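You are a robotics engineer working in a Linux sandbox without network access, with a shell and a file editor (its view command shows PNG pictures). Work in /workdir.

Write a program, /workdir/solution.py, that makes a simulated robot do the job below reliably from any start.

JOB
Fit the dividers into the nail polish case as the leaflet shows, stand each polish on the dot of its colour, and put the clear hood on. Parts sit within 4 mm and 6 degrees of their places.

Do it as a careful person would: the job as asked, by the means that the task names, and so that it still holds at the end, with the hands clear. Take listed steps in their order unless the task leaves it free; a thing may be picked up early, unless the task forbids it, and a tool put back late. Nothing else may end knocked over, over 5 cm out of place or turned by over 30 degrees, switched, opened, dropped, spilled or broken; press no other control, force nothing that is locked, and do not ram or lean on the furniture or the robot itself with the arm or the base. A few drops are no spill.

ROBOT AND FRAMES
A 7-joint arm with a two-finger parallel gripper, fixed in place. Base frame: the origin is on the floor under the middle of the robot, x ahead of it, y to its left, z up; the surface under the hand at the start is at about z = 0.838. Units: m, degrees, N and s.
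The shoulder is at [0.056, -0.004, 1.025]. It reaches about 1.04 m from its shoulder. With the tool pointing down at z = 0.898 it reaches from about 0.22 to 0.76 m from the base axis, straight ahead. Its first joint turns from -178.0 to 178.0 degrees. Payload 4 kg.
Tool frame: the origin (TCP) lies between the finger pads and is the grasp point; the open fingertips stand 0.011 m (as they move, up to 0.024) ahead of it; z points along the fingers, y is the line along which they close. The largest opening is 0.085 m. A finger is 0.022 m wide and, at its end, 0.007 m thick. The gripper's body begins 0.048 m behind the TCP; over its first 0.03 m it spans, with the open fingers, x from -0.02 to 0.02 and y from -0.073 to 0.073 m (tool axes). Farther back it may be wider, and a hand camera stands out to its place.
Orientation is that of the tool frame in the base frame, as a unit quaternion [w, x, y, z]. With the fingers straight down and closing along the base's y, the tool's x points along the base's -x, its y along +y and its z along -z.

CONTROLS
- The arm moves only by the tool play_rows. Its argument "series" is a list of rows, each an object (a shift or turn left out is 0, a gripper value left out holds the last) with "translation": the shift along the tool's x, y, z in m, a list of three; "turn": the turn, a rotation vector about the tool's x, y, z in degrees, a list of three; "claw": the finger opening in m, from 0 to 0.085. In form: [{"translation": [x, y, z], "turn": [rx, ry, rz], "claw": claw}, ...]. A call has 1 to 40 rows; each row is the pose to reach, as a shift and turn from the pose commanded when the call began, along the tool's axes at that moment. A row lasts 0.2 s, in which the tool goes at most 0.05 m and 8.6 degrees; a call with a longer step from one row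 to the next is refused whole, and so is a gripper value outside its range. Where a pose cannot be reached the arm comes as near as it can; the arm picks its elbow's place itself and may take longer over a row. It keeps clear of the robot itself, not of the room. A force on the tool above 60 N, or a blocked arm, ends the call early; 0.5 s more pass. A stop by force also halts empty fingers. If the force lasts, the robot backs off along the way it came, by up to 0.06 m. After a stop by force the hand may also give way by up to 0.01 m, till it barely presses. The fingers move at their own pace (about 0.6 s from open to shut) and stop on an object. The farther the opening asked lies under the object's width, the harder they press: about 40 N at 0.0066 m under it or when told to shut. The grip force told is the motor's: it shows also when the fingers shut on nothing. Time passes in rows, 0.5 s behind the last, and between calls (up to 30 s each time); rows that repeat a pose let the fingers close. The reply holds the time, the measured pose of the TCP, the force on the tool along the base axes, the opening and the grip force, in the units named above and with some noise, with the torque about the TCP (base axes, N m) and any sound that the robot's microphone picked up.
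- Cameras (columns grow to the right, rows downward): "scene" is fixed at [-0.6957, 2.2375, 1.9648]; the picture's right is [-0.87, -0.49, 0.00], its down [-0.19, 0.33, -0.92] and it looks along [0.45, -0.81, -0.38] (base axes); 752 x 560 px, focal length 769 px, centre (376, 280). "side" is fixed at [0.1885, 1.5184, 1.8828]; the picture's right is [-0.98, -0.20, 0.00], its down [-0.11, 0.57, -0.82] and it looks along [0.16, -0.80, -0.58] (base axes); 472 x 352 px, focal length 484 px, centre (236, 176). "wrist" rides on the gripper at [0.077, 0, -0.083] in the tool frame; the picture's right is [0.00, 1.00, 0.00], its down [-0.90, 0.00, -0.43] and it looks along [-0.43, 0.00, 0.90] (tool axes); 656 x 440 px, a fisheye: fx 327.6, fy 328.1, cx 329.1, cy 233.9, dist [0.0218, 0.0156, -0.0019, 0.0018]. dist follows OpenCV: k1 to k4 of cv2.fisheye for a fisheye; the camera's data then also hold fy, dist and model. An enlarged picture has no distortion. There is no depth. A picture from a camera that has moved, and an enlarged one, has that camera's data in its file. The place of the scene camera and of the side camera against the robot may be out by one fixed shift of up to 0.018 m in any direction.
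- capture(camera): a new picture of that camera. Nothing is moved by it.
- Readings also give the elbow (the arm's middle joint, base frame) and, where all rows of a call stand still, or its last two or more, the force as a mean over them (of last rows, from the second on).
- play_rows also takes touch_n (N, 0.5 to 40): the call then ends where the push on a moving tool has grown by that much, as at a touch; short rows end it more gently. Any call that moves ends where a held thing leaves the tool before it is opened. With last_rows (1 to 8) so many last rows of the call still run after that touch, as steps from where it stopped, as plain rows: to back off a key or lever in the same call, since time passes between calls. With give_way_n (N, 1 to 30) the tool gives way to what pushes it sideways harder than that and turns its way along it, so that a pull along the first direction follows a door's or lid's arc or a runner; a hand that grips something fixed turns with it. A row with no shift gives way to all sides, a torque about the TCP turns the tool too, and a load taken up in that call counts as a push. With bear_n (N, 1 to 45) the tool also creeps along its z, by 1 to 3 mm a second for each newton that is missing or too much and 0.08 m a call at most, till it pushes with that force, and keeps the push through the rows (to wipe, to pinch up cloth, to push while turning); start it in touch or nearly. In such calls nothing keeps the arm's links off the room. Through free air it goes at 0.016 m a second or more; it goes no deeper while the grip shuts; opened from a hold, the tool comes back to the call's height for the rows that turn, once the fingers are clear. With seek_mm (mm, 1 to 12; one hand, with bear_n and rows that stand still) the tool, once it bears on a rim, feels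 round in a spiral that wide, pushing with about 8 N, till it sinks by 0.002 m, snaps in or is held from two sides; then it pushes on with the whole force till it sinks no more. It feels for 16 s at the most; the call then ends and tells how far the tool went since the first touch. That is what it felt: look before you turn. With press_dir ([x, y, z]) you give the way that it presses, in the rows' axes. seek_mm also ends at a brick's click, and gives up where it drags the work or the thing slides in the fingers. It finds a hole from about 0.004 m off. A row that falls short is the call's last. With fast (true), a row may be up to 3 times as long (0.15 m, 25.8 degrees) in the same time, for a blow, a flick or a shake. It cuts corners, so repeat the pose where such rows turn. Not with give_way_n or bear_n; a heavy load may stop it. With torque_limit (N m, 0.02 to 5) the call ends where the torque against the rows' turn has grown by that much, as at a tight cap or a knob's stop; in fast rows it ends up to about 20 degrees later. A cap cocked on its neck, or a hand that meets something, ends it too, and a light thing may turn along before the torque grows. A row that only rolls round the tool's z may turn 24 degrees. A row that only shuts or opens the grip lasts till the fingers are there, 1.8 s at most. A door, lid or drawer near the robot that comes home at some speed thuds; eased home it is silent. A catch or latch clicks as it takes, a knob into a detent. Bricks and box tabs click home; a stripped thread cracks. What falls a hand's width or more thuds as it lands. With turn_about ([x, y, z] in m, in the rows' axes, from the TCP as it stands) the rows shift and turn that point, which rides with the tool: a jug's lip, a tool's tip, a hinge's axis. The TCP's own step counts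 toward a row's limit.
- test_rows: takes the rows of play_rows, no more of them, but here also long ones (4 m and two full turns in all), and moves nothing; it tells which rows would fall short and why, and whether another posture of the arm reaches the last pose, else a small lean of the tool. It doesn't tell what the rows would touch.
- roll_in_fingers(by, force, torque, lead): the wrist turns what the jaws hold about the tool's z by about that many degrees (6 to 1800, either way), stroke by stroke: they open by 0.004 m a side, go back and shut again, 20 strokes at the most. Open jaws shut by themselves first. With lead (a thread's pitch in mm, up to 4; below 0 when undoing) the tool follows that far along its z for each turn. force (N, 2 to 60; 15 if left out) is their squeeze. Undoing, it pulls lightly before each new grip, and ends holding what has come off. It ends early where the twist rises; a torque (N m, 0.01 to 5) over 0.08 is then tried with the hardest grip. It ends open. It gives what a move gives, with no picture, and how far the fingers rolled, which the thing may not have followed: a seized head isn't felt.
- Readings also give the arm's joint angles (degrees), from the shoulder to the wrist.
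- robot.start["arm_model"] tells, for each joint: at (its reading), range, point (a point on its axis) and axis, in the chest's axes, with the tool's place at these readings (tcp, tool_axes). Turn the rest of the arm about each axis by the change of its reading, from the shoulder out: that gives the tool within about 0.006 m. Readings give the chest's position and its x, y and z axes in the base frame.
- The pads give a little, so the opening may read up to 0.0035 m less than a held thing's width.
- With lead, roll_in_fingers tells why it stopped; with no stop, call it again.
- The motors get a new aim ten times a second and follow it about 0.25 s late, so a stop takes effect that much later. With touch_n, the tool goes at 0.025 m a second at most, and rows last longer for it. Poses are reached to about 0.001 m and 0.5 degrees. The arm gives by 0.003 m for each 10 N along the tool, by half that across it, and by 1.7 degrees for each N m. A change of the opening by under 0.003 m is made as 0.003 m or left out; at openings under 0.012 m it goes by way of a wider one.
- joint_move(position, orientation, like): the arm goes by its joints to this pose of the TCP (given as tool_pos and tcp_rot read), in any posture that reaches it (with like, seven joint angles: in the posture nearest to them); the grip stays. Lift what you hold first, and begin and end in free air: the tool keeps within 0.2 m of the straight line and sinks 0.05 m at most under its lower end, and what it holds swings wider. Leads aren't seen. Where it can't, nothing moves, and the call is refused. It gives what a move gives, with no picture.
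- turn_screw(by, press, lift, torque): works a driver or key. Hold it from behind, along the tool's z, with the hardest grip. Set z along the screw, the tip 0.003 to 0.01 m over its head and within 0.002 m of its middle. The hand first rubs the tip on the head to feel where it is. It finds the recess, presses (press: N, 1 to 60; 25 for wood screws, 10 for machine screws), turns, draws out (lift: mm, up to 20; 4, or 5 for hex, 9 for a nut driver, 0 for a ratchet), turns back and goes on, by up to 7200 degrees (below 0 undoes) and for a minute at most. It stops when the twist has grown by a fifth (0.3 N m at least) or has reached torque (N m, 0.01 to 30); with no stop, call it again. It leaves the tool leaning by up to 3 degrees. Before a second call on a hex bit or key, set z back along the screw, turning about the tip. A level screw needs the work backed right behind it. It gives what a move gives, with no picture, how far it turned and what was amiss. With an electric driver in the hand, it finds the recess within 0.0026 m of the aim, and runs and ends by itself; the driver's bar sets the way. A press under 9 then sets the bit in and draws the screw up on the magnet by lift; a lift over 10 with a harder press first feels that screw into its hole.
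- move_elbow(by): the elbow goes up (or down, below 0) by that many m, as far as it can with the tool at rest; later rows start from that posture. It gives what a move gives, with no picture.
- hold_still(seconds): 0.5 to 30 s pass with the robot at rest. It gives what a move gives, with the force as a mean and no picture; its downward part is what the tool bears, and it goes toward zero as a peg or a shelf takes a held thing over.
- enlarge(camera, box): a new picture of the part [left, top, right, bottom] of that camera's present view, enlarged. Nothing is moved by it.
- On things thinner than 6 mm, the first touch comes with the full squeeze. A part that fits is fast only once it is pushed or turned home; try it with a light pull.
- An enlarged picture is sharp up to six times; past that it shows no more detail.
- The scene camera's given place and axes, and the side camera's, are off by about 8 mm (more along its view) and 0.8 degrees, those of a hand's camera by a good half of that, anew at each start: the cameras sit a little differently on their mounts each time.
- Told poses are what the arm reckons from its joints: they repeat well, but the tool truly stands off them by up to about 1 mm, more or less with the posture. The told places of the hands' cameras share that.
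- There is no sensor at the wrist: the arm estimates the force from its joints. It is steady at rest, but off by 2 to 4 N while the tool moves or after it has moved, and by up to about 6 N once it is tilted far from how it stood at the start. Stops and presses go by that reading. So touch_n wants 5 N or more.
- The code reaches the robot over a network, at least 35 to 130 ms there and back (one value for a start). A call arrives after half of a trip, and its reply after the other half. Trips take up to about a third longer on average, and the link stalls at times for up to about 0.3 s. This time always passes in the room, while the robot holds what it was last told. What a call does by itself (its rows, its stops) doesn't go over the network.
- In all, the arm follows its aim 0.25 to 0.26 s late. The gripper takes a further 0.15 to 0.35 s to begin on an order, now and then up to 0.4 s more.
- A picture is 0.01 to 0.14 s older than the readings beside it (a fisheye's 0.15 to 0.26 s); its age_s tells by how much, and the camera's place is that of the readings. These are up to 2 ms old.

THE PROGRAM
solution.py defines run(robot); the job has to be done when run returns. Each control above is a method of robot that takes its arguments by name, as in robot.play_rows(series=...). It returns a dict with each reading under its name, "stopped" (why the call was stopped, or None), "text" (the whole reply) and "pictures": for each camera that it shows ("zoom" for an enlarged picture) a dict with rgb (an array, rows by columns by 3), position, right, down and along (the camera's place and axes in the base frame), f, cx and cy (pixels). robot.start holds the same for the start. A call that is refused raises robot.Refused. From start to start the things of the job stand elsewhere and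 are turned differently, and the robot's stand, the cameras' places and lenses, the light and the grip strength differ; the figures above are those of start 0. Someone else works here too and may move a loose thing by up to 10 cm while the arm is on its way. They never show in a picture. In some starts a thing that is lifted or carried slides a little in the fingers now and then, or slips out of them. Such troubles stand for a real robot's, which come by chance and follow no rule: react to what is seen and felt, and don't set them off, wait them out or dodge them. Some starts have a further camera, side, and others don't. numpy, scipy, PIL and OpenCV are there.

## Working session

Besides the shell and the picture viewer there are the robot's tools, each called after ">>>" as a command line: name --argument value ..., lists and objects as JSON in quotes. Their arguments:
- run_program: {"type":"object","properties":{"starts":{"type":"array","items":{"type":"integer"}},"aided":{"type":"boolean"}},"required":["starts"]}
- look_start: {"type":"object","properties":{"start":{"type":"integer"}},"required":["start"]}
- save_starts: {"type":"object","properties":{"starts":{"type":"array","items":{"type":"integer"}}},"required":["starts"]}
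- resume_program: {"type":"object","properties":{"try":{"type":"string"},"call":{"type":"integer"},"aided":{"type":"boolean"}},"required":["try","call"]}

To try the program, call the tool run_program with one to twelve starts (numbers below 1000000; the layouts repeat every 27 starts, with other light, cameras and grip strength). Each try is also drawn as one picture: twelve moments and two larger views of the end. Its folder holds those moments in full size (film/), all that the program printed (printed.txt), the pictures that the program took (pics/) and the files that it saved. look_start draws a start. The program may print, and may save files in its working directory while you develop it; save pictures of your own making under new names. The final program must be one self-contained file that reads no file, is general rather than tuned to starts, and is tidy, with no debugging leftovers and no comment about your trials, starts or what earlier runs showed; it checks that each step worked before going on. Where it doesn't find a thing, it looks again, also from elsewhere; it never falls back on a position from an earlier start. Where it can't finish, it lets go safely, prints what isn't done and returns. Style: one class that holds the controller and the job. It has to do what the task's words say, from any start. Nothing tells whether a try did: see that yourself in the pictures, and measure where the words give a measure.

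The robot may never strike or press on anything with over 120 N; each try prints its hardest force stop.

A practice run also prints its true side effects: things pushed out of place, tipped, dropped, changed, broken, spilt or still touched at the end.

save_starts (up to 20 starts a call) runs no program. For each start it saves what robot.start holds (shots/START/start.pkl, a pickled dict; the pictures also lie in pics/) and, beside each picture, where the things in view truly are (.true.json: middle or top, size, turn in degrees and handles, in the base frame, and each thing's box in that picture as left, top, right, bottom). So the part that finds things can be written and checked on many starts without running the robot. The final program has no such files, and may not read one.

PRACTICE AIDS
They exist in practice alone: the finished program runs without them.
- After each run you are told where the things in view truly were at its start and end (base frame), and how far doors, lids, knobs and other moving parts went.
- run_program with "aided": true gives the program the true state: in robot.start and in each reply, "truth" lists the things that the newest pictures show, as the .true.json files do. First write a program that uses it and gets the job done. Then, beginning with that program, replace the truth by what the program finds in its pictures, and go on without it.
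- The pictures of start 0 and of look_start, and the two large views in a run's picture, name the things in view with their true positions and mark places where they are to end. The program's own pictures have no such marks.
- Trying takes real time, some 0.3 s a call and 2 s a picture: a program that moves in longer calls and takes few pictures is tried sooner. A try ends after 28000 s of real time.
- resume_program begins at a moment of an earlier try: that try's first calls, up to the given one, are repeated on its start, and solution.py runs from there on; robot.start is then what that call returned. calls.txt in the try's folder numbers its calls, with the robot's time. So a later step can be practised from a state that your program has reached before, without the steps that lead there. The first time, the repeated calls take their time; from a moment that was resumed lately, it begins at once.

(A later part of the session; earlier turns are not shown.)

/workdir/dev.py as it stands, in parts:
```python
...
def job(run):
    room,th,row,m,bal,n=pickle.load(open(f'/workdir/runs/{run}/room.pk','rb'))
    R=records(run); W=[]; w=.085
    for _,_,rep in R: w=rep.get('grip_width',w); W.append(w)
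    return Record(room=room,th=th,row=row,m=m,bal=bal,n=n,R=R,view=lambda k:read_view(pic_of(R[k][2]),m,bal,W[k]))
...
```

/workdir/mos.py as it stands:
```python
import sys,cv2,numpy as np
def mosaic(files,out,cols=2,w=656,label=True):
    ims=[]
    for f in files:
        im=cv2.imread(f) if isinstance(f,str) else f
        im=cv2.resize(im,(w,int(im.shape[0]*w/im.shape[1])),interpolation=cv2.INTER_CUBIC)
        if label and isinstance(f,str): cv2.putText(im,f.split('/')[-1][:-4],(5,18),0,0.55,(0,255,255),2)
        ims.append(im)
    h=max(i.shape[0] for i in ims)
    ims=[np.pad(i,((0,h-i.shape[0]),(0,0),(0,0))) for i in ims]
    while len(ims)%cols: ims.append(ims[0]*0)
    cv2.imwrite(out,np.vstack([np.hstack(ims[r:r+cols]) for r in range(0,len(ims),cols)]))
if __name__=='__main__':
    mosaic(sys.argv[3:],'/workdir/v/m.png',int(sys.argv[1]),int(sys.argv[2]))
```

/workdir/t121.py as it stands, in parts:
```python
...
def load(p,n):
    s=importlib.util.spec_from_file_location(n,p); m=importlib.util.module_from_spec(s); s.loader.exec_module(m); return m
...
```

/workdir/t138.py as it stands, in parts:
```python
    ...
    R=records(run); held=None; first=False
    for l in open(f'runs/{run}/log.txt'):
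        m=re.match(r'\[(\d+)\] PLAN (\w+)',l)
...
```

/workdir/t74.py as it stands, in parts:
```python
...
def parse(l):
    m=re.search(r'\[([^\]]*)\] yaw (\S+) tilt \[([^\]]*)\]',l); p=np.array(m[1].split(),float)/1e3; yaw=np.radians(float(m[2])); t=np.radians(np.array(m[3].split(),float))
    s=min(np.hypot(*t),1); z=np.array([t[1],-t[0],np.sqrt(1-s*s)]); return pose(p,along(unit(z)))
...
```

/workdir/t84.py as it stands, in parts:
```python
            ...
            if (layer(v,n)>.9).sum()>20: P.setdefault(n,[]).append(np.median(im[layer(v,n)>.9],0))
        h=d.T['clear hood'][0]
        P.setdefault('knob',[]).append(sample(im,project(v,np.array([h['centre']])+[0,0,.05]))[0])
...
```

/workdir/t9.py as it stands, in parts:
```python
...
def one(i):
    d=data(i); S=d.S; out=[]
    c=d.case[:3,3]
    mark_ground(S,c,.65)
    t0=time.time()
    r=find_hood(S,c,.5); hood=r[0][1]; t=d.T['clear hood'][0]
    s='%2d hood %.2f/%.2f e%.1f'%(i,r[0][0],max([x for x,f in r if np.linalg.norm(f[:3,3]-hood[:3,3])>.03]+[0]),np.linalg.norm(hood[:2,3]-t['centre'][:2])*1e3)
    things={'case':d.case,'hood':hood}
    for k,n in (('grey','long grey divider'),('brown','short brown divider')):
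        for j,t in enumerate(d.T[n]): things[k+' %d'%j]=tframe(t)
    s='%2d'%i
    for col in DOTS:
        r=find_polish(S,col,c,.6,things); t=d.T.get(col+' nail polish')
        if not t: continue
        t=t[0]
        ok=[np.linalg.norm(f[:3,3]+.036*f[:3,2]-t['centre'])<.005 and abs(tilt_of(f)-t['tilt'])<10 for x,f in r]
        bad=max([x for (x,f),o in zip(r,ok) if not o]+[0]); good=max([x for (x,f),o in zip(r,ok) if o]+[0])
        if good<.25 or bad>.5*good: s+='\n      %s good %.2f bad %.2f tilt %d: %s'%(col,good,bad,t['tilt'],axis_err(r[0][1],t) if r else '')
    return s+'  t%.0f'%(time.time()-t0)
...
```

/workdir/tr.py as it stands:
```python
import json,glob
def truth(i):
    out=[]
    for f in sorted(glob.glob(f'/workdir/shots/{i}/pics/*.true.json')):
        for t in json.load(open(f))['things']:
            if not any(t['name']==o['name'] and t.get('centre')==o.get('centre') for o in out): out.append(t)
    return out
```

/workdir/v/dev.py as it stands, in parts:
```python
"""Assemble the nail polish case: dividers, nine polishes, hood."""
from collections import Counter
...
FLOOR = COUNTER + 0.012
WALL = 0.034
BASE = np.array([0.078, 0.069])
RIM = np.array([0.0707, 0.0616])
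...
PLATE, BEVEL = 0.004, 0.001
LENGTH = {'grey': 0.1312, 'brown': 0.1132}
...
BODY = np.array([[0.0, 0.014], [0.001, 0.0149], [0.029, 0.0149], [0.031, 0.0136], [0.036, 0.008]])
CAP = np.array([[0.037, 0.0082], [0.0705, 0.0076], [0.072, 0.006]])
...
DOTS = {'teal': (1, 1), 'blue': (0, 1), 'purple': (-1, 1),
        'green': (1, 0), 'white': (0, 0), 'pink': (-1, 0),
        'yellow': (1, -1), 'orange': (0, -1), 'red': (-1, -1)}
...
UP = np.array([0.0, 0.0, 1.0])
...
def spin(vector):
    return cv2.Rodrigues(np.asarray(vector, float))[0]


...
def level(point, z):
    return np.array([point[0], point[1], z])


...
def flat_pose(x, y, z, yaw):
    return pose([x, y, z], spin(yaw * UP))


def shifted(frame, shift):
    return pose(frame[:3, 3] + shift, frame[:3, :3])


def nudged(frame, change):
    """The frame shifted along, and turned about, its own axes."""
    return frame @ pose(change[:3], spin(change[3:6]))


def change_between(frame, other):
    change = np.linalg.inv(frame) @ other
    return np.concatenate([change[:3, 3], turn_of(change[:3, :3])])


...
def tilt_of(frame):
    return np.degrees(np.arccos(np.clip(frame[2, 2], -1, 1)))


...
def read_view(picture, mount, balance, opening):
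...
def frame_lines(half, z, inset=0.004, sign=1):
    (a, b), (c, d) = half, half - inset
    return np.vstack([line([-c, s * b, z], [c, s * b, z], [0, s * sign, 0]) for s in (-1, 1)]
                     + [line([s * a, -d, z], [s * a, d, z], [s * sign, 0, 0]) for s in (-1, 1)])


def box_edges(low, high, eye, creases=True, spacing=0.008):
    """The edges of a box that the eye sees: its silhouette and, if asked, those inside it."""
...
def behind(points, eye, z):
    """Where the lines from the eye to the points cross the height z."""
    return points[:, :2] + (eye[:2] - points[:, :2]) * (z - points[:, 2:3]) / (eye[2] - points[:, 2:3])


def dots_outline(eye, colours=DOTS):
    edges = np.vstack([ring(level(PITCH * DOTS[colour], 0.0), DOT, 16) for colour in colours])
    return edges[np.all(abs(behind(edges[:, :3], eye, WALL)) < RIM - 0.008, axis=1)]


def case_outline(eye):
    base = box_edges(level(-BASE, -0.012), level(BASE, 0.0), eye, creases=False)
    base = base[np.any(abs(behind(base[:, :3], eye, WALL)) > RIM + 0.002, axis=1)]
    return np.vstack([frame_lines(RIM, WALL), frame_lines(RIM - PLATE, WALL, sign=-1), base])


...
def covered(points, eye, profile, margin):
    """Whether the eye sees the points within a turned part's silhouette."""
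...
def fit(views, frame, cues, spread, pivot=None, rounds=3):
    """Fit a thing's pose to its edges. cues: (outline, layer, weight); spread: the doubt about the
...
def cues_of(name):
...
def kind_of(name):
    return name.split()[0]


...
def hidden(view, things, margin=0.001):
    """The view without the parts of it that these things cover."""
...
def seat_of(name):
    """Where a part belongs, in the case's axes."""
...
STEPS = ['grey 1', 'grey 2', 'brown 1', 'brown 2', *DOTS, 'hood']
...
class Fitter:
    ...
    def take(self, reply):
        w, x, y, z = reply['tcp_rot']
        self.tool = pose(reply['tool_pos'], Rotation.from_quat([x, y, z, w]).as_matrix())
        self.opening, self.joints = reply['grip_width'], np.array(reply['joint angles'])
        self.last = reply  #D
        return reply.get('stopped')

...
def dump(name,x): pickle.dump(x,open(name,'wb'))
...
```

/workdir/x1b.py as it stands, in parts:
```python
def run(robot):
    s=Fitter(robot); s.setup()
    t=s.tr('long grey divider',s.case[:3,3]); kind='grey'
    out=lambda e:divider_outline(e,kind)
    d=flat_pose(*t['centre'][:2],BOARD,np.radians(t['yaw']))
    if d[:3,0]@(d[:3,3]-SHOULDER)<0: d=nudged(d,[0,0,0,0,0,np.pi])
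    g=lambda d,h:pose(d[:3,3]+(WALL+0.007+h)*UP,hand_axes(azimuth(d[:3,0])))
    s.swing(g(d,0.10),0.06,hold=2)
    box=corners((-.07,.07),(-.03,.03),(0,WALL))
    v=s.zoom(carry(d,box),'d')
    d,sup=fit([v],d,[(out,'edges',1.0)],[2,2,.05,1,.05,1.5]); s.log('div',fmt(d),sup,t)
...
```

View /workdir/v/m.png

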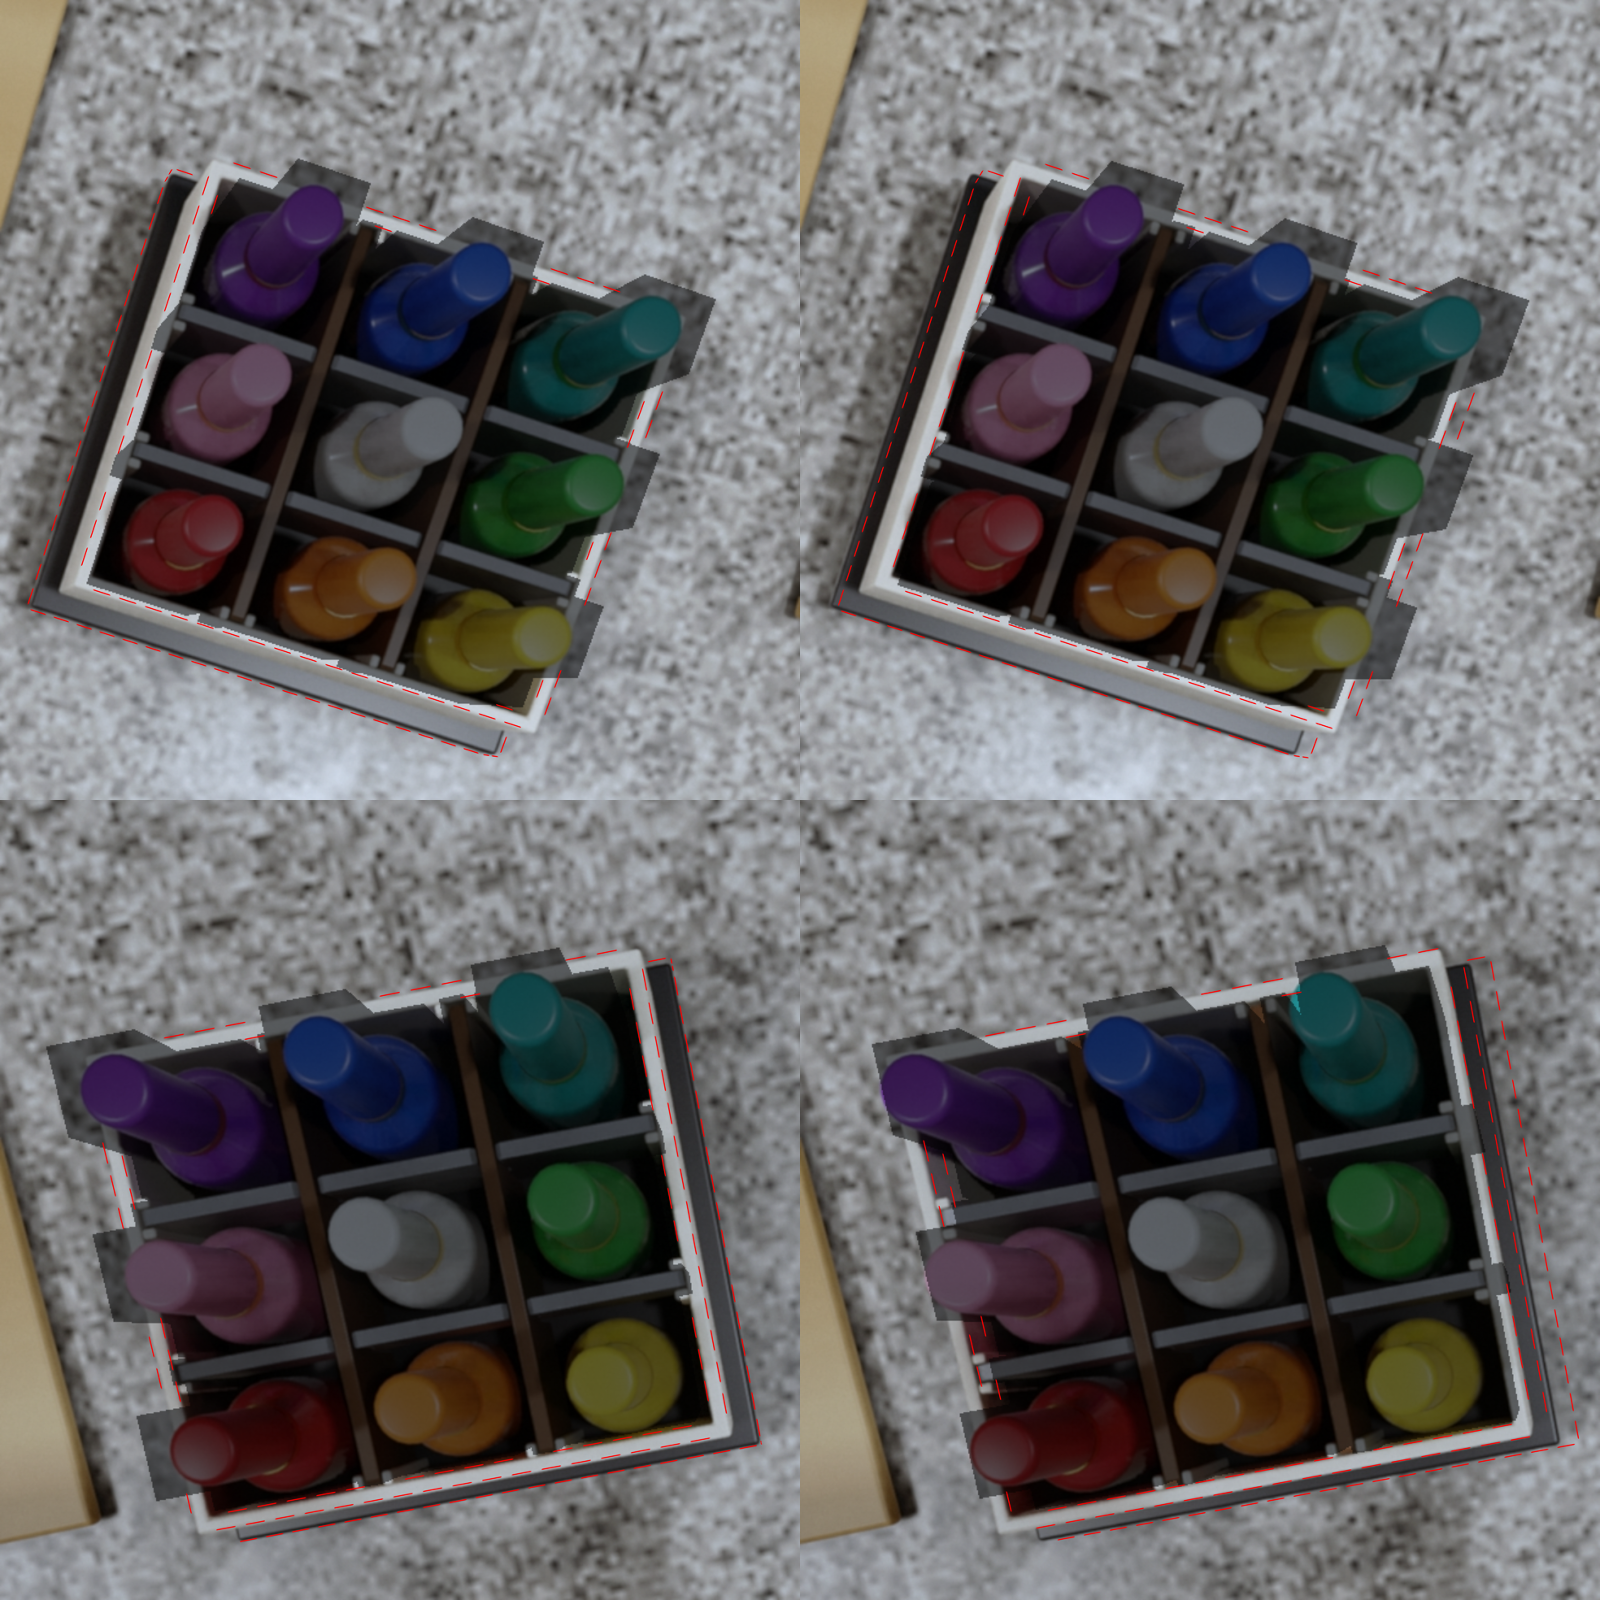

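```bash
cd /workdir && cat same.py; cat replay.py; cat rec.py; ls runs/041_start240; grep -a "case again\|in hand\|SEAT\|search case" runs/041_start240/log.txt 2>/dev/null | head -20; grep -n "^def solids" -A22 src/d_room.py; grep -n "^def draw_layer" -A34 src/a_head.py
```

```text
# replay.py build.py run N : runs a build against the recorded replies up to call N, saves the Fitter's state to v/state_RUN_N.pk
import sys,os,pickle,gc,tempfile,cv2,numpy as np
build,run,N=sys.argv[1],sys.argv[2],int(sys.argv[3])
R=[];bad=[]
import glob
for p in sorted(glob.glob(f'/workdir/runs/{run}/rec*.pk')):
  with open(p,'rb') as f:
    while len(R)<=N:
        try: R.append(pickle.load(f))
        except EOFError: break
def rep(k):
    r=dict(R[k][2])
    if r.get('pictures'): r['pictures']={n:{**p,'rgb':cv2.imdecode(p['rgb'],1)} for n,p in r['pictures'].items()}
    return r
class Done(BaseException): pass
class Fake:
    class Refused(Exception): pass
    k=0; start=rep(0)
    def __getattr__(s,name):
        def call(**kw):
            s.k+=1
            if s.k>N: raise Done
            if R[s.k][0]!=name:
                if name=='joint_move': s.k-=1; raise Fake.Refused
                print('diverged at',s.k,name,R[s.k][0]); raise Done
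            old=R[s.k][1]
            if name=="play_rows":
                a,b=[np.array([r["translation"]+[t*.002 for t in r["turn"]] for r in k["series"]]) for k in (kw,old)]
                if a.shape!=b.shape or abs(a-b).max()>2e-4: print("differs",s.k,a.shape,b.shape,a.shape==b.shape and abs(a-b).max()); bad.append(1)
                if len(bad)>3: raise Done
            return rep(s.k)
        return call
G={'__name__':'build'}; exec(open(build).read(),G); os.chdir(tempfile.mkdtemp())
try: G['run'](Fake())
except Done:
    F=[o for o in gc.get_objects() if isinstance(o,G['Fitter'])][0]
# replay.py build.py run N : runs a build against the recorded replies up to call N, saves the Fitter's state to v/state_RUN_N.pk
import sys,os,pickle,gc,tempfile,cv2,numpy as np
build,run,N=sys.argv[1],sys.argv[2],int(sys.argv[3])
R=[]
import glob
for p in sorted(glob.glob(f'/workdir/runs/{run}/rec*.pk')):
  with open(p,'rb') as f:
    while len(R)<=N:
        try: R.append(pickle.load(f))
        except EOFError: break
def rep(k):
    r=dict(R[k][2])
    if r.get('pictures'): r['pictures']={n:{**p,'rgb':cv2.imdecode(p['rgb'],1)} for n,p in r['pictures'].items()}
    return r
class Done(BaseException): pass
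class Fake:
    class Refused(Exception): pass
    k=0; start=rep(0)
    def __getattr__(s,name):
        def call(**kw):
            s.k+=1
            if s.k>N: raise Done
            if R[s.k][0]!=name:
                if name=='joint_move': s.k-=1; raise Fake.Refused
                print('diverged at',s.k,name,R[s.k][0]); raise Done
            return rep(s.k)
        return call
G={'__name__':'build'}; exec(open(build).read(),G); os.chdir(tempfile.mkdtemp())
try: G['run'](Fake())
except Done:
    F=[o for o in gc.get_objects() if isinstance(o,G['Fitter'])][0]
    pickle.dump({k:v for k,v in vars(F).items() if k not in('robot',)},open(f'/workdir/v/state_{run}_{N}.pk','wb')); print('saved')


# ---- development only
import pickle, time
_log = None
def fmt(f): return '%s yaw %.1f tilt %s'%((f[:3,3]*1e3).round(1),np.degrees(azimuth(f[:3,0])),np.degrees(np.cross(UP,f[:3,2])[:2]).round(1))
def note(*a):
    global _log
    if _log is None: _log=open('log.txt','w')
    print('[%d]'%Rec.n,*[fmt(x) if isinstance(x,np.ndarray) and x.shape==(4,4) else round(float(x),4) if isinstance(x,(float,np.floating)) else x for x in a],file=_log,flush=True)
def change_text(a,b):
    c=change_between(a,b); return 'd%s r%s'%((c[:3]*1e3).round(1),np.degrees(c[3:]).round(1))
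def plan_text(p,th):
    t=th[p.name]@p.pick@p.grasp.tool; g=p.goal@p.put@p.grasp.tool
    ti=lambda t:np.degrees(np.arccos(min(1,-t[2,2])))
    return 'm%.1f e%.2f w%d lean %d>%d q7 %d>%d'%(p.merit,p.ease,p.grasp.width*1e3,round(ti(t)),round(ti(g)),joints_for(t)[6],joints_for(g)[6])
def dump(name,x): pickle.dump(x,open(name,'wb'))
class Rec:
    n=0
    def __init__(s,robot):
        s.r=robot; s.start=robot.start; s.Refused=robot.Refused; s.f=open('rec.pk','wb'); s.part=0; s.save('start',{},robot.start)
    def save(s,name,kw,rep):
        rep=dict(rep)
        if rep.get('pictures'):
            rep['pictures']={k:{**p,'rgb':cv2.imencode('.png',p['rgb'])[1]} for k,p in rep['pictures'].items() if k in('wrist','zoom')}
        pickle.dump((name,kw,rep),s.f); s.f.flush()
        if s.f.tell()>30e6: s.part+=1; s.f=open('rec%02d.pk'%s.part,'wb')
    def __getattr__(s,name):
        def call(**kw):
            rep=getattr(s.r,name)(**kw); Rec.n+=1; s.save(name,kw,rep); return rep
        return call
def run(robot):  # dev
    np.set_printoptions(suppress=True,linewidth=200)
    Fitter(Rec(robot)).work()
calls.txt
film
film.png
log.txt
pics
printed.txt
rec.pk
rec01.pk
rec02.pk
room.pk
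solution.py
[69] in hand grey 1 0.8594 d[ 0.4 -0.2  0.3] r[ 0.  -0.2 -0. ] [430.6 409.8 924.8] yaw 137.0 tilt [-0.  -0.2]
[70] case again 0.9328 d[ 0.  -0.1 -0. ] r[-0. -0.  0.] [405.4 405.9 850. ] yaw -42.7 tilt [-0. -0.]
[81] case again 0.9477 d[0.  0.1 0. ] r[ 0.  0. -0.] [405.5 405.9 850. ] yaw -42.8 tilt [ 0. -0.]
[81] SEAT grey 1 0.4155
[90] in hand grey 2 0.8671 d[-0.  -0.   0.5] r[-0.  -0.2  0. ] [403.9 380.7 924.3] yaw 136.9 tilt [-0.2 -0.2]
[91] case again 0.8911 d[ 0. -0.  0.] r[ 0.  -0.   0.1] [405.5 405.9 850. ] yaw -42.7 tilt [ 0. -0.]
[102] case again 0.9561 d[ 0.1 -0.1  0. ] r[ 0.   0.  -0.1] [405.5 405.8 850. ] yaw -42.8 tilt [ 0. -0.]
[102] SEAT grey 1 0.4579
[102] SEAT grey 2 0.6102
[111] in hand brown 1 0.8736 d[ 0.4 -0.2  0.4] r[-0. -0.  0.] [411.4 379.4 924.7] yaw 47.0 tilt [0.2 0.2]
[112] case again 0.817 d[-0.1  0.3  0. ] r[-0.  0.  0.] [405.7 406.1 850. ] yaw -42.8 tilt [ 0. -0.]
[123] case again 0.9595 d[-0.4  0.   0. ] r[ 0.  0. -0.] [405.4 406.4 850. ] yaw -42.8 tilt [ 0. -0.]
[123] SEAT grey 1 0.2566
[123] SEAT grey 2 0.1623
[123] SEAT brown 1 0.6787
[132] in hand hood 0.7793 d[ 0.3 -0.2 -1.8] r[ 0.1 -0.5 -0.3] [492.1  53.9 928.8] yaw -47.6 tilt [0.1 0.5]
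[148] in hand brown 2 0.8718 d[ 0.8 -0.4  0.5] r[ 0.  -0.3 -0. ] [377.  410.6 924.9] yaw 47.4 tilt [-0.5  0.3]
[149] case again 0.839 d[0.2 0.8 0. ] r[-0. -0.  0.] [406.1 406.8 850. ] yaw -42.8 tilt [0. 0.]
[160] case again 0.9425 d[-0.3 -0.7  0. ] r[ 0.   0.  -0.1] [405.4 406.5 850. ] yaw -42.8 tilt [0. 0.]
[160] SEAT grey 1 0.5943
71:def solids(name):
72-    """A thing as boxes (low, high, 0) and rounded rods (end, end, radius) in its own axes."""
73-    kind = kind_of(name)
74-    if kind in DOTS:
75-        return [(0.011 * UP, 0.021 * UP, 0.0155), (0.035 * UP, 0.066 * UP, 0.0085)]
76-    if kind in LENGTH:
77-        half = np.array([LENGTH[kind], PLATE]) / 2
78-        return [(level(-half, 0.0), level(half, WALL), 0)]
79-    if kind == 'hood':
80-        return [(level(-HOOD, 0.0), HOOD, 0), (HOOD[2] * UP, (KNOB_TOP - 0.008) * UP, KNOB + 0.001)]
81-    if kind == 'rack':
82-        return [(np.array([x - 0.005, -0.008, 0.0]), np.array([x + 0.005, 0.008, 0.012]), 0) for x in (-0.04, 0.04)]
83-    if kind == 'bump':
84-        return [(np.array([-0.011, -0.004, 0.0]), np.array([0.011, 0.004, 0.003]), 0)]
85-    inner = RIM - PLATE
86-    walls = [(-RIM, [-inner[0], RIM[1]]), ([inner[0], -RIM[1]], RIM),
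87-             (-RIM, [RIM[0], -inner[1]]), ([-RIM[0], inner[1]], RIM)]
88-    return [(level(-BASE, -0.012), level(BASE, 0.0), 0)] + [(level(a, 0.0), level(b, WALL), 0) for a, b in walls]
89-
90-
91-def distance_to(name, frame, points):
92-    local, gaps = carry(np.linalg.inv(frame), points), []
93-    for low, high, radius in solids(name):
235:def draw_layer(view, name):
236-    if name == 'edges':
237-        red, green, blue = cv2.split(log_of(view))
238-        return cv2.merge([(red + green + blue) / 3, 2 * (red - green), 2 * (green - blue)])
239-    if name == 'tint':
240-        return np.clip(log_of(view) @ np.float32([2.5, -5, 2.5]), -0.45, 0.35)
241-    if name == 'ground':
242-        return speckle(view) if view.dist is None else view.ground
243-    hue, saturation, value = hsv_of(view)
244-    if name == 'slate':
245-        bluish = ramp(blur(log_of(view) @ np.float32([-1, 0, 1]), 1.2), 0.05, 0.09)
246-        return layer(view, 'grey') * ramp(value, 0.4, 0.6) * (0.4 + 0.6 * bluish)
247-    if name == 'tan':
248-        red, green, blue = cv2.split(blur(log_of(view), 1.5))
249-        glaring = (ramp(red - green, 0.015, 0.04) * ramp(red - 2 * green + blue, 0.0, 0.02)
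250-                   * ramp(red + green - 2 * blue, -0.02, 0.02) * ramp(saturation, 0.35, 0.3))
251-        return np.maximum(layer(view, 'brown'), 0.7 * glaring * (1 - layer(view, 'ground')))
252-    if name == 'light':
253-        return np.log(value + 0.1)
254-    if name == 'dark':
255-        return ramp(value, 0.75, 0.4) * ramp(saturation, 0.45, 0.3)
256-    if name in ('white', 'grey'):
257-        return (ramp(saturation, 0.24, 0.14) * ramp(log_of(view) @ np.float32([0.5, 0.5, -1]), 0.16, 0.07)
258-                * (ramp(value, 0.4, 0.7) if name == 'white' else ramp(value, 1.35, 1.15)) * (1 - layer(view, 'ground')))
259-    low, high, soft, full, gone = PAINT[name]
260-    return (ramp(abs(wrap(hue - (low + high) / 2, 360)) - (high - low) / 2, soft, 0) * ramp(value, 0.05, 0.12)
261-            * ramp(saturation, 0.6 * full, full) * ramp(saturation, gone, gone - 0.12))
262-
263-
264-def layer(view, name):
265-    """A picture of how much each pixel looks like the named colour or kind of surface."""
266-    key = view.token, name
267-    image = RECENT_LAYERS.pop(key) if key in RECENT_LAYERS else np.asarray(draw_layer(view, name), np.float32)
268-    RECENT_LAYERS[key] = image
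269-    while sum(kept.nbytes for kept in RECENT_LAYERS.values()) > 55e6:
```

```bash
cd /workdir && mkdir -p v/cases && cat > t142.py <<'EOF'
# collects the 'case again' views of recorded runs into v/cases/
from dev import *
import re
def parse(s):
    m=re.findall(r'\[([^\]]*)\] yaw (\S+) tilt \[([^\]]*)\]',s)[-1]
    p=np.array(m[0].split(),float)/1e3; f=flat_pose(*p,np.radians(float(m[1]))); t=np.radians(np.array(m[2].split(),float))
    f[:3,:3]=spin(np.array([*t,0]))@f[:3,:3]; return f
for run in sorted(os.listdir('runs')):
    if run[:3] not in('034','035','037','038','040','041') or not os.path.exists(f'runs/{run}/room.pk'): continue
    J=job(run); out=[]; hand={}; W=[]; w=.085
    for _,_,rep in J.R: w=rep.get('grip_width',w); W.append(w)
    for l in open(f'runs/{run}/log.txt'):
        m=re.match(r'\[(\d+)\] in hand (\w+( \d )?)',l)
        if m: hand[int(m[1])]=(m[2].strip(),parse(l))
        m=re.match(r'\[(\d+)\] case again (\S+)',l)
        if not m or int(m[1])>=len(J.R): continue
        n=int(m[1]); T=J.R[n][2].get('truth',[]); c=[t for t in T if t['name']=='nail polish case']
        if not c: continue
        case=flat_pose(*c[0]['centre'][:2],FLOOR,np.radians(c[0]['yaw'])); seated=[]
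        for name in STEPS:
            k=kind_of(name); mid=(case@seat_of(name))[:3,3]+UP*{'grey':.017,'brown':.017,'hood':.052}.get(k,.036)
            if any(t['name']=={'grey':'long grey divider','brown':'short brown divider','hood':'clear hood'}.get(k,k+' nail polish') and np.linalg.norm(mid-t['centre'])<.006 for t in T): seated.append(name)
        if any(s in DOTS for s in seated): seated=STEPS[:max(STEPS.index(s) for s in seated)+1]
        out.append(dict(run=run,n=n,pic=list(J.R[n][2]['pictures'].values())[0],w=W[n],m=J.m,bal=J.bal,seated=seated,held=hand.get(n-1),true=case,logged=parse(l),support=float(m[2])))
    if not out: continue
    off=np.median([(e['logged']-e['true'])[:3,3] for e in out],0); dy=np.median([change_between(e['true'],e['logged'])[5] for e in out])
    for e in out: e['ref']=nudged(shifted(e['true'],off),[0,0,0,0,0,dy])
    pickle.dump(out,open(f'v/cases/{run}.pk','wb')); print(run,len(out),(off*1e3).round(1),end=' | ',flush=True)
EOF
OMP_NUM_THREADS=1 python3 t142.py
```

```text
034_start111 24 [0.4 0.4 0. ] | 034_start182 30 [ 0.4 -0.3  0. ] | 034_start190 16 [-0.6 -0.2  0. ] | 034_start191 12 [0.6 0.1 0. ] | 034_start192 54 [ 0.4 -0.7  0. ] | 034_start193 15 [-0.2 -0.5  0. ] | 034_start194 17 [-0.6  1.1  0. ] | 034_start195 14 [ 0.  -0.5  0. ] | 035_start111 45 [1.1 0.3 0. ] | 035_start182 30 [ 0.4 -0.2 -0.1] | 035_start196 42 [-0.2 -0.3  0. ] | 035_start197 48 [ 0.7 -0.4  0. ] | 035_start198 34 [ 0.3 -0.1  0. ] | 035_start199 58 [0.5 0.5 0. ] | 035_start200 42 [-0.1  0.2  0. ] | 035_start201 44 [1.  0.8 0. ] | 037_start210 15 [-0.4 -0.6  0. ] | 037_start211 17 [-0.2  0.2  0. ] | 037_start212 14 [0.7 0.1 0. ] | 037_start213 16 [-0.2  0.5  0. ] | 037_start214 14 [ 0.6 -0.6  0. ] | 037_start215 15 [0.9 0.2 0. ] | 037_start216 47 [-0.3 -0.3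  0. ] | 037_start217 17 [0.  0.2 0. ] | 038_start218 32 [1. 0. 0.] | 038_start219 33 [-0.1  1.2  0. ] | 038_start220 29 [ 0.2  0.2 -0.1] | 038_start221 33 [-0.3 -0.3  0. ] | 038_start222 30 [ 0.1  0.  -0.1] | 038_start223 32 [ 1.  -0.4  0. ] | 038_start224 34 [0.3 0.3 0. ] | 038_start225 32 [ 0.7 -0.4  0. ] | 040_start229 34 [ 0.  -0.9  0. ] | 040_start231 33 [ 0.6 -1.7  0. ] | 040_start234 31 [ 1.4 -0.2  0. ] | 040_start235 31 [0.2 1.6 0. ] | 040_start236 29 [ 0.5 -0.5  0. ] | 040_start237 30 [-1.  -0.2  0. ] | 040_start238 29 [-0.1  0.2  0. ] | 040_start239 29 [-0.8  1.1 -0.2] | 041_start240 29 [-0.5 -0.1  0. ] | 041_start241 29 [ 0.3 -0.8  0. ] | 041_start242 30 [-0.1 -0.6 -0.1] | 041_start243 31 [ 0.8  0.  -0.1] | 041_start244 30 [0.  0.2 0. ] | 041_start245 29 [ 1.  -0.1  0.1] | 041_start246 31 [-0.4  0.6  0.1] | 041_start247 32 [-0.1 -0.4 -0.1] | 
```

```bash
cd /workdir && cat > t143.py <<'EOF'
from dev import *
from collections import defaultdict
def in_sight(edges, eye, seated, profiles):
    for name in seated:
        if name in DOTS and len(edges):
            foot=seat_of(name)[:3,3]
            for profile in profiles: edges=edges[~covered(edges[:,:3]-foot,eye-foot,profile,0.003)]
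    return edges
def open_dots(eye,seated):
    free=[c for c in DOTS if c not in seated]
    if not free: return np.zeros((0,9))
    edges=in_sight(dots_outline(eye,free),eye,seated,(BODY,CAP))
    top=behind(edges[:,:3],eye,WALL); keep=np.ones(len(edges),bool)
    for name in seated:
        if kind_of(name) in LENGTH:
            s=seat_of(name); a,b=[(p[:,:2]-s[:2,3])@s[:2,1] for p in (edges,top)]
            keep&=b*np.sign(a)>0.0035
    return edges[keep]
def base_outline(eye):
    base = box_edges(level(-BASE, -0.012), level(BASE, 0.0), eye, creases=False)
    return base[np.any(abs(behind(base[:, :3], eye, WALL)) > RIM + 0.002, axis=1)]*([1]*6+[-1]*3)
SP=[1.5,1.5,.01,.01,.01,1]
def old(v,f,seated):
    return fit([hidden(v,{n:f@seat_of(n) for n in seated if n!='hood'})],f,cues_of('case'),SP)
def new(we,wi,wb,sp=SP):
    def go(v,f,seated):
        cues=[(lambda e:in_sight(case_outline(e),e,seated,[CAP]),'edges',we),(lambda e:open_dots(e,seated),'light',1.),
              (lambda e:in_sight(frame_lines(RIM-PLATE,WALL,sign=-1),e,seated,[CAP]),'light',wi),(lambda e:in_sight(base_outline(e),e,seated,[CAP]),'light',wb)]
        return fit([v],f,[c for c in cues if c[2]],sp)
    return go
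VAR={'old':old,'geo':new(1,0,0),'pol':new(.5,1,1),'pol2':new(.3,1,.5),'pol3':new(.5,1,1,[2.2,2.2,.01,.01,.01,1])}
if 'fit_case' in globals(): VAR['src']=lambda v,f,seated:fit_case([v],f,seated)
if __name__=='__main__':
  names=sys.argv[1].split(','); res=[]
  for p in sorted(glob.glob('v/cases/0*.pk'))[int(sys.argv[2])::int(sys.argv[3])]:
    for e in pickle.load(open(p,'rb')):
        pic=dict(e['pic']); pic['rgb']=cv2.imdecode(pic['rgb'],1); v=read_view(pic,e['m'],e['bal'],e['w']); h=e['held']
        if h and h[0]!='hood': v=hidden(v,dict([h]))
        k=len(e['seated']); cat=('0-4' if k<5 else '5-9' if k<10 else '10-13' if k<14 else '14')+' '+('free' if not h else 'hood' if h[0]=='hood' else 'held')+('' if tilt_of(v.tool)>145 else ' lean')
        for name in names:
            r=[]
            for d in ((0,0),(2.5,0),(-2.5,0),(0,2.5),(0,-2.5),(7,3),(-5,-12)):
                s=nudged(e['ref'],[d[0]/1e3,d[1]/1e3,0,0,0,0]); f,sup=VAR[name](v,s,e['seated'])
                r.append((np.linalg.norm((f-e['ref'])[:3,3])*1e3,sup,np.linalg.norm((f-s)[:3,3])*1e3))
            res.append((name,cat,e['run'],e['n'],np.array(r)))
  pickle.dump(res,open(f'v/cb_{sys.argv[2]}.pk','wb'))
EOF
cat > t144.py <<'EOF'
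import pickle,glob,numpy as np
from collections import defaultdict
G=defaultdict(list)
for p in glob.glob('v/cb_*.pk'):
    for name,cat,run,n,r in pickle.load(open(p,'rb')): G[cat,name].append(r)
for (cat,name),r in sorted(G.items()):
    r=np.array(r); c=r[:,0]; p=r[:,1:5].reshape(-1,3); f=r[:,5:].reshape(-1,3); wrong=(f[:,0]>2)&(f[:,2]<3.5)
    print('%-16s %-5s n%3d err med %.2f p95 %.1f max %.1f sup min %.2f p5 %.2f med %.2f | pert>2mm %4.1f%% | false acc >.35 %3.0f%% >.5 %3.0f%%'%(cat,name,len(r),np.median(c[:,0]),np.percentile(c[:,0],95),c[:,0].max(),c[:,1].min(),np.percentile(c[:,1],5),np.median(c[:,1]),100*np.mean(p[:,0]>2),100*np.mean(wrong&(f[:,1]>.35)),100*np.mean(wrong&(f[:,1]>.5))))
EOF
export OMP_NUM_THREADS=1; time (python3 t143.py old,geo,pol,pol2,pol3 0 8 & python3 t143.py old,geo,pol,pol2,pol3 3 8; wait); python3 t144.py
```

```text
0-4 free         geo   n 87 err med 0.22 p95 0.6 max 1.6 sup min 0.70 p5 0.81 med 0.92 | pert>2mm  0.0% | false acc >.35   7% >.5   0%
0-4 free         old   n 87 err med 0.22 p95 0.6 max 1.6 sup min 0.70 p5 0.82 med 0.92 | pert>2mm  0.0% | false acc >.35  10% >.5   0%
0-4 free         pol   n 87 err med 0.24 p95 0.6 max 1.6 sup min 0.74 p5 0.75 med 0.92 | pert>2mm  0.0% | false acc >.35   7% >.5   0%
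0-4 free         pol2  n 87 err med 0.24 p95 0.6 max 1.6 sup min 0.78 p5 0.81 med 0.93 | pert>2mm  0.0% | false acc >.35   2% >.5   0%
0-4 free         pol3  n 87 err med 0.24 p95 0.6 max 1.6 sup min 0.74 p5 0.75 med 0.92 | pert>2mm  0.0% | false acc >.35   3% >.5   0%
0-4 held         geo   n 62 err med 0.29 p95 0.7 max 1.1 sup min 0.61 p5 0.71 med 0.87 | pert>2mm  0.4% | false acc >.35  28% >.5   1%
0-4 held         old   n 62 err med 0.30 p95 0.7 max 1.1 sup min 0.57 p5 0.71 med 0.87 | pert>2mm  0.4% | false acc >.35  27% >.5   1%
0-4 held         pol   n 62 err med 0.28 p95 0.8 max 1.1 sup min 0.54 p5 0.73 med 0.85 | pert>2mm  0.4% | false acc >.35  22% >.5   0%
0-4 held         pol2  n 62 err med 0.25 p95 0.8 max 1.0 sup min 0.54 p5 0.76 med 0.87 | pert>2mm  0.0% | false acc >.35  17% >.5   0%
0-4 held         pol3  n 62 err med 0.29 p95 0.8 max 1.1 sup min 0.54 p5 0.73 med 0.85 | pert>2mm  0.0% | false acc >.35   9% >.5   0%
10-13 free       geo   n 46 err med 0.31 p95 0.8 max 0.9 sup min 0.42 p5 0.56 med 0.78 | pert>2mm 17.9% | false acc >.35  72% >.5  28%
10-13 free       old   n 46 err med 0.31 p95 1.0 max 1.7 sup min 0.40 p5 0.49 med 0.77 | pert>2mm 23.4% | false acc >.35  70% >.5  22%
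10-13 free       pol   n 46 err med 0.32 p95 0.6 max 0.9 sup min 0.46 p5 0.62 med 0.76 | pert>2mm  0.5% | false acc >.35  49% >.5  17%
10-13 free       pol2  n 46 err med 0.28 p95 0.7 max 1.3 sup min 0.46 p5 0.65 med 0.76 | pert>2mm  1.1% | false acc >.35  43% >.5  14%
10-13 free       pol3  n 46 err med 0.31 p95 0.6 max 0.9 sup min 0.46 p5 0.61 med 0.76 | pert>2mm  0.5% | false acc >.35  39% >.5  18%
10-13 free lean  geo   n  9 err med 1.39 p95 3.4 max 3.9 sup min 0.52 p5 0.54 med 0.62 | pert>2mm 50.0% | false acc >.35  50% >.5  22%
10-13 free lean  old   n  9 err med 1.92 p95 3.1 max 3.8 sup min 0.45 p5 0.48 med 0.59 | pert>2mm 55.6% | false acc >.35  44% >.5  28%
10-13 free lean  pol   n  9 err med 1.49 p95 2.5 max 2.5 sup min 0.52 p5 0.53 med 0.57 | pert>2mm 33.3% | false acc >.35  11% >.5   6%
10-13 free lean  pol2  n  9 err med 1.48 p95 2.5 max 2.5 sup min 0.59 p5 0.59 med 0.63 | pert>2mm 30.6% | false acc >.35  28% >.5   6%
10-13 free lean  pol3  n  9 err med 1.49 p95 2.5 max 2.5 sup min 0.52 p5 0.53 med 0.57 | pert>2mm 30.6% | false acc >.35  11% >.5   6%
10-13 held       geo   n 19 err med 0.20 p95 0.8 max 0.9 sup min 0.71 p5 0.72 med 0.79 | pert>2mm 13.2% | false acc >.35  89% >.5  26%
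10-13 held       old   n 19 err med 0.20 p95 0.9 max 1.8 sup min 0.62 p5 0.66 med 0.77 | pert>2mm 19.7% | false acc >.35  89% >.5  16%
10-13 held       pol   n 19 err med 0.23 p95 0.5 max 0.6 sup min 0.65 p5 0.67 med 0.75 | pert>2mm  0.0% | false acc >.35  61% >.5  11%
10-13 held       pol2  n 19 err med 0.17 p95 0.5 max 0.6 sup min 0.68 p5 0.72 med 0.77 | pert>2mm  0.0% | false acc >.35  50% >.5   3%
10-13 held       pol3  n 19 err med 0.29 p95 0.6 max 0.8 sup min 0.68 p5 0.68 med 0.75 | pert>2mm  0.0% | false acc >.35  37% >.5  11%
10-13 held lean  geo   n  8 err med 1.51 p95 2.3 max 2.5 sup min 0.52 p5 0.55 med 0.62 | pert>2mm 53.1% | false acc >.35  50% >.5  25%
10-13 held lean  old   n  8 err med 1.68 p95 2.5 max 2.9 sup min 0.45 p5 0.45 med 0.59 | pert>2mm 50.0% | false acc >.35  44% >.5  25%
10-13 held lean  pol   n  8 err med 1.53 p95 2.3 max 2.5 sup min 0.42 p5 0.46 med 0.56 | pert>2mm 34.4% | false acc >.35  31% >.5   0%
10-13 held lean  pol2  n  8 err med 1.54 p95 2.9 max 3.1 sup min 0.61 p5 0.62 med 0.63 | pert>2mm 34.4% | false acc >.35  38% >.5   0%
10-13 held lean  pol3  n  8 err med 1.55 p95 2.9 max 3.1 sup min 0.54 p5 0.55 med 0.57 | pert>2mm 28.1% | false acc >.35  12% >.5   0%
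10-13 hood       geo   n 10 err med 0.30 p95 0.9 max 1.0 sup min 0.58 p5 0.62 med 0.74 | pert>2mm 25.0% | false acc >.35  80% >.5  20%
10-13 hood       old   n 10 err med 0.69 p95 1.3 max 1.5 sup min 0.63 p5 0.63 med 0.71 | pert>2mm 50.0% | false acc >.35  80% >.5  25%
10-13 hood       pol   n 10 err med 0.66 p95 1.0 max 1.0 sup min 0.58 p5 0.59 med 0.67 | pert>2mm 10.0% | false acc >.35  80% >.5  10%
10-13 hood       pol2  n 10 err med 0.58 p95 1.1 max 1.1 sup min 0.59 p5 0.59 med 0.64 | pert>2mm  0.0% | false acc >.35  40% >.5  15%
10-13 hood       pol3  n 10 err med 0.66 p95 1.1 max 1.2 sup min 0.58 p5 0.58 med 0.63 | pert>2mm  2.5% | false acc >.35  50% >.5   5%
14 free          geo   n  8 err med 0.27 p95 0.7 max 0.7 sup min 0.57 p5 0.63 med 0.80 | pert>2mm 18.8% | false acc >.35  62% >.5  44%
14 free          old   n  8 err med 0.39 p95 0.9 max 1.0 sup min 0.65 p5 0.67 med 0.79 | pert>2mm 28.1% | false acc >.35  81% >.5  38%
14 free          pol   n  8 err med 0.66 p95 1.0 max 1.0 sup min 0.56 p5 0.58 med 0.67 | pert>2mm  3.1% | false acc >.35  81% >.5  12%
14 free          pol2  n  8 err med 0.43 p95 1.0 max 1.0 sup min 0.60 p5 0.61 med 0.67 | pert>2mm  0.0% | false acc >.35  50% >.5  19%
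14 free          pol3  n  8 err med 0.64 p95 1.1 max 1.1 sup min 0.56 p5 0.59 med 0.68 | pert>2mm  0.0% | false acc >.35  56% >.5   6%
5-9 free         geo   n 48 err med 0.31 p95 0.9 max 1.1 sup min 0.57 p5 0.70 med 0.84 | pert>2mm  1.6% | false acc >.35  67% >.5  24%
5-9 free         old   n 48 err med 0.28 p95 0.8 max 1.1 sup min 0.60 p5 0.63 med 0.83 | pert>2mm  1.6% | false acc >.35  60% >.5   7%
5-9 free         pol   n 48 err med 0.35 p95 1.1 max 1.2 sup min 0.60 p5 0.64 med 0.80 | pert>2mm  0.0% | false acc >.35  41% >.5  10%
5-9 free         pol2  n 48 err med 0.32 p95 1.1 max 1.3 sup min 0.51 p5 0.68 med 0.84 | pert>2mm  0.0% | false acc >.35  35% >.5   6%
5-9 free         pol3  n 48 err med 0.35 p95 1.1 max 1.2 sup min 0.59 p5 0.64 med 0.80 | pert>2mm  0.0% | false acc >.35  23% >.5   6%
5-9 free lean    geo   n  6 err med 0.80 p95 1.4 max 1.5 sup min 0.45 p5 0.47 med 0.68 | pert>2mm 29.2% | false acc >.35  58% >.5   0%
5-9 free lean    old   n  6 err med 0.81 p95 2.6 max 2.9 sup min 0.43 p5 0.46 med 0.66 | pert>2mm 29.2% | false acc >.35  50% >.5   0%
5-9 free lean    pol   n  6 err med 0.79 p95 2.3 max 2.7 sup min 0.54 p5 0.54 med 0.62 | pert>2mm 20.8% | false acc >.35  17% >.5   0%
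5-9 free lean    pol2  n  6 err med 0.80 p95 2.2 max 2.6 sup min 0.45 p5 0.47 med 0.67 | pert>2mm 16.7% | false acc >.35  17% >.5   0%
5-9 free lean    pol3  n  6 err med 0.81 p95 2.3 max 2.7 sup min 0.53 p5 0.54 med 0.63 | pert>2mm 20.8% | false acc >.35  33% >.5   0%
5-9 held         geo   n 41 err med 0.31 p95 0.7 max 0.8 sup min 0.45 p5 0.52 med 0.85 | pert>2mm  6.1% | false acc >.35  72% >.5  32%
5-9 held         old   n 41 err med 0.26 p95 0.6 max 0.8 sup min 0.44 p5 0.54 med 0.83 | pert>2mm  6.1% | false acc >.35  65% >.5  10%
5-9 held         pol   n 41 err med 0.36 p95 0.8 max 1.5 sup min 0.46 p5 0.52 med 0.80 | pert>2mm  0.6% | false acc >.35  55% >.5  18%
5-9 held         pol2  n 41 err med 0.41 p95 0.9 max 1.8 sup min 0.47 p5 0.53 med 0.82 | pert>2mm  0.0% | false acc >.35  43% >.5   9%
5-9 held         pol3  n 41 err med 0.40 p95 0.8 max 1.5 sup min 0.46 p5 0.52 med 0.80 | pert>2mm  0.0% | false acc >.35  37% >.5  13%
5-9 held lean    geo   n  6 err med 0.94 p95 1.6 max 1.7 sup min 0.51 p5 0.53 med 0.69 | pert>2mm 20.8% | false acc >.35  50% >.5  25%
5-9 held lean    old   n  6 err med 0.93 p95 1.5 max 1.7 sup min 0.51 p5 0.51 med 0.69 | pert>2mm 29.2% | false acc >.35  58% >.5   8%
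5-9 held lean    pol   n  6 err med 0.97 p95 2.1 max 2.4 sup min 0.56 p5 0.57 med 0.70 | pert>2mm 20.8% | false acc >.35  33% >.5   8%
5-9 held lean    pol2  n  6 err med 0.97 p95 1.6 max 1.8 sup min 0.42 p5 0.47 med 0.74 | pert>2mm 16.7% | false acc >.35  25% >.5   8%
5-9 held lean    pol3  n  6 err med 0.97 p95 2.1 max 2.4 sup min 0.56 p5 0.57 med 0.70 | pert>2mm 20.8% | false acc >.35  33% >.5   0%
real	3m15.055s
user	6m16.601s
sys	0m0.426s
```

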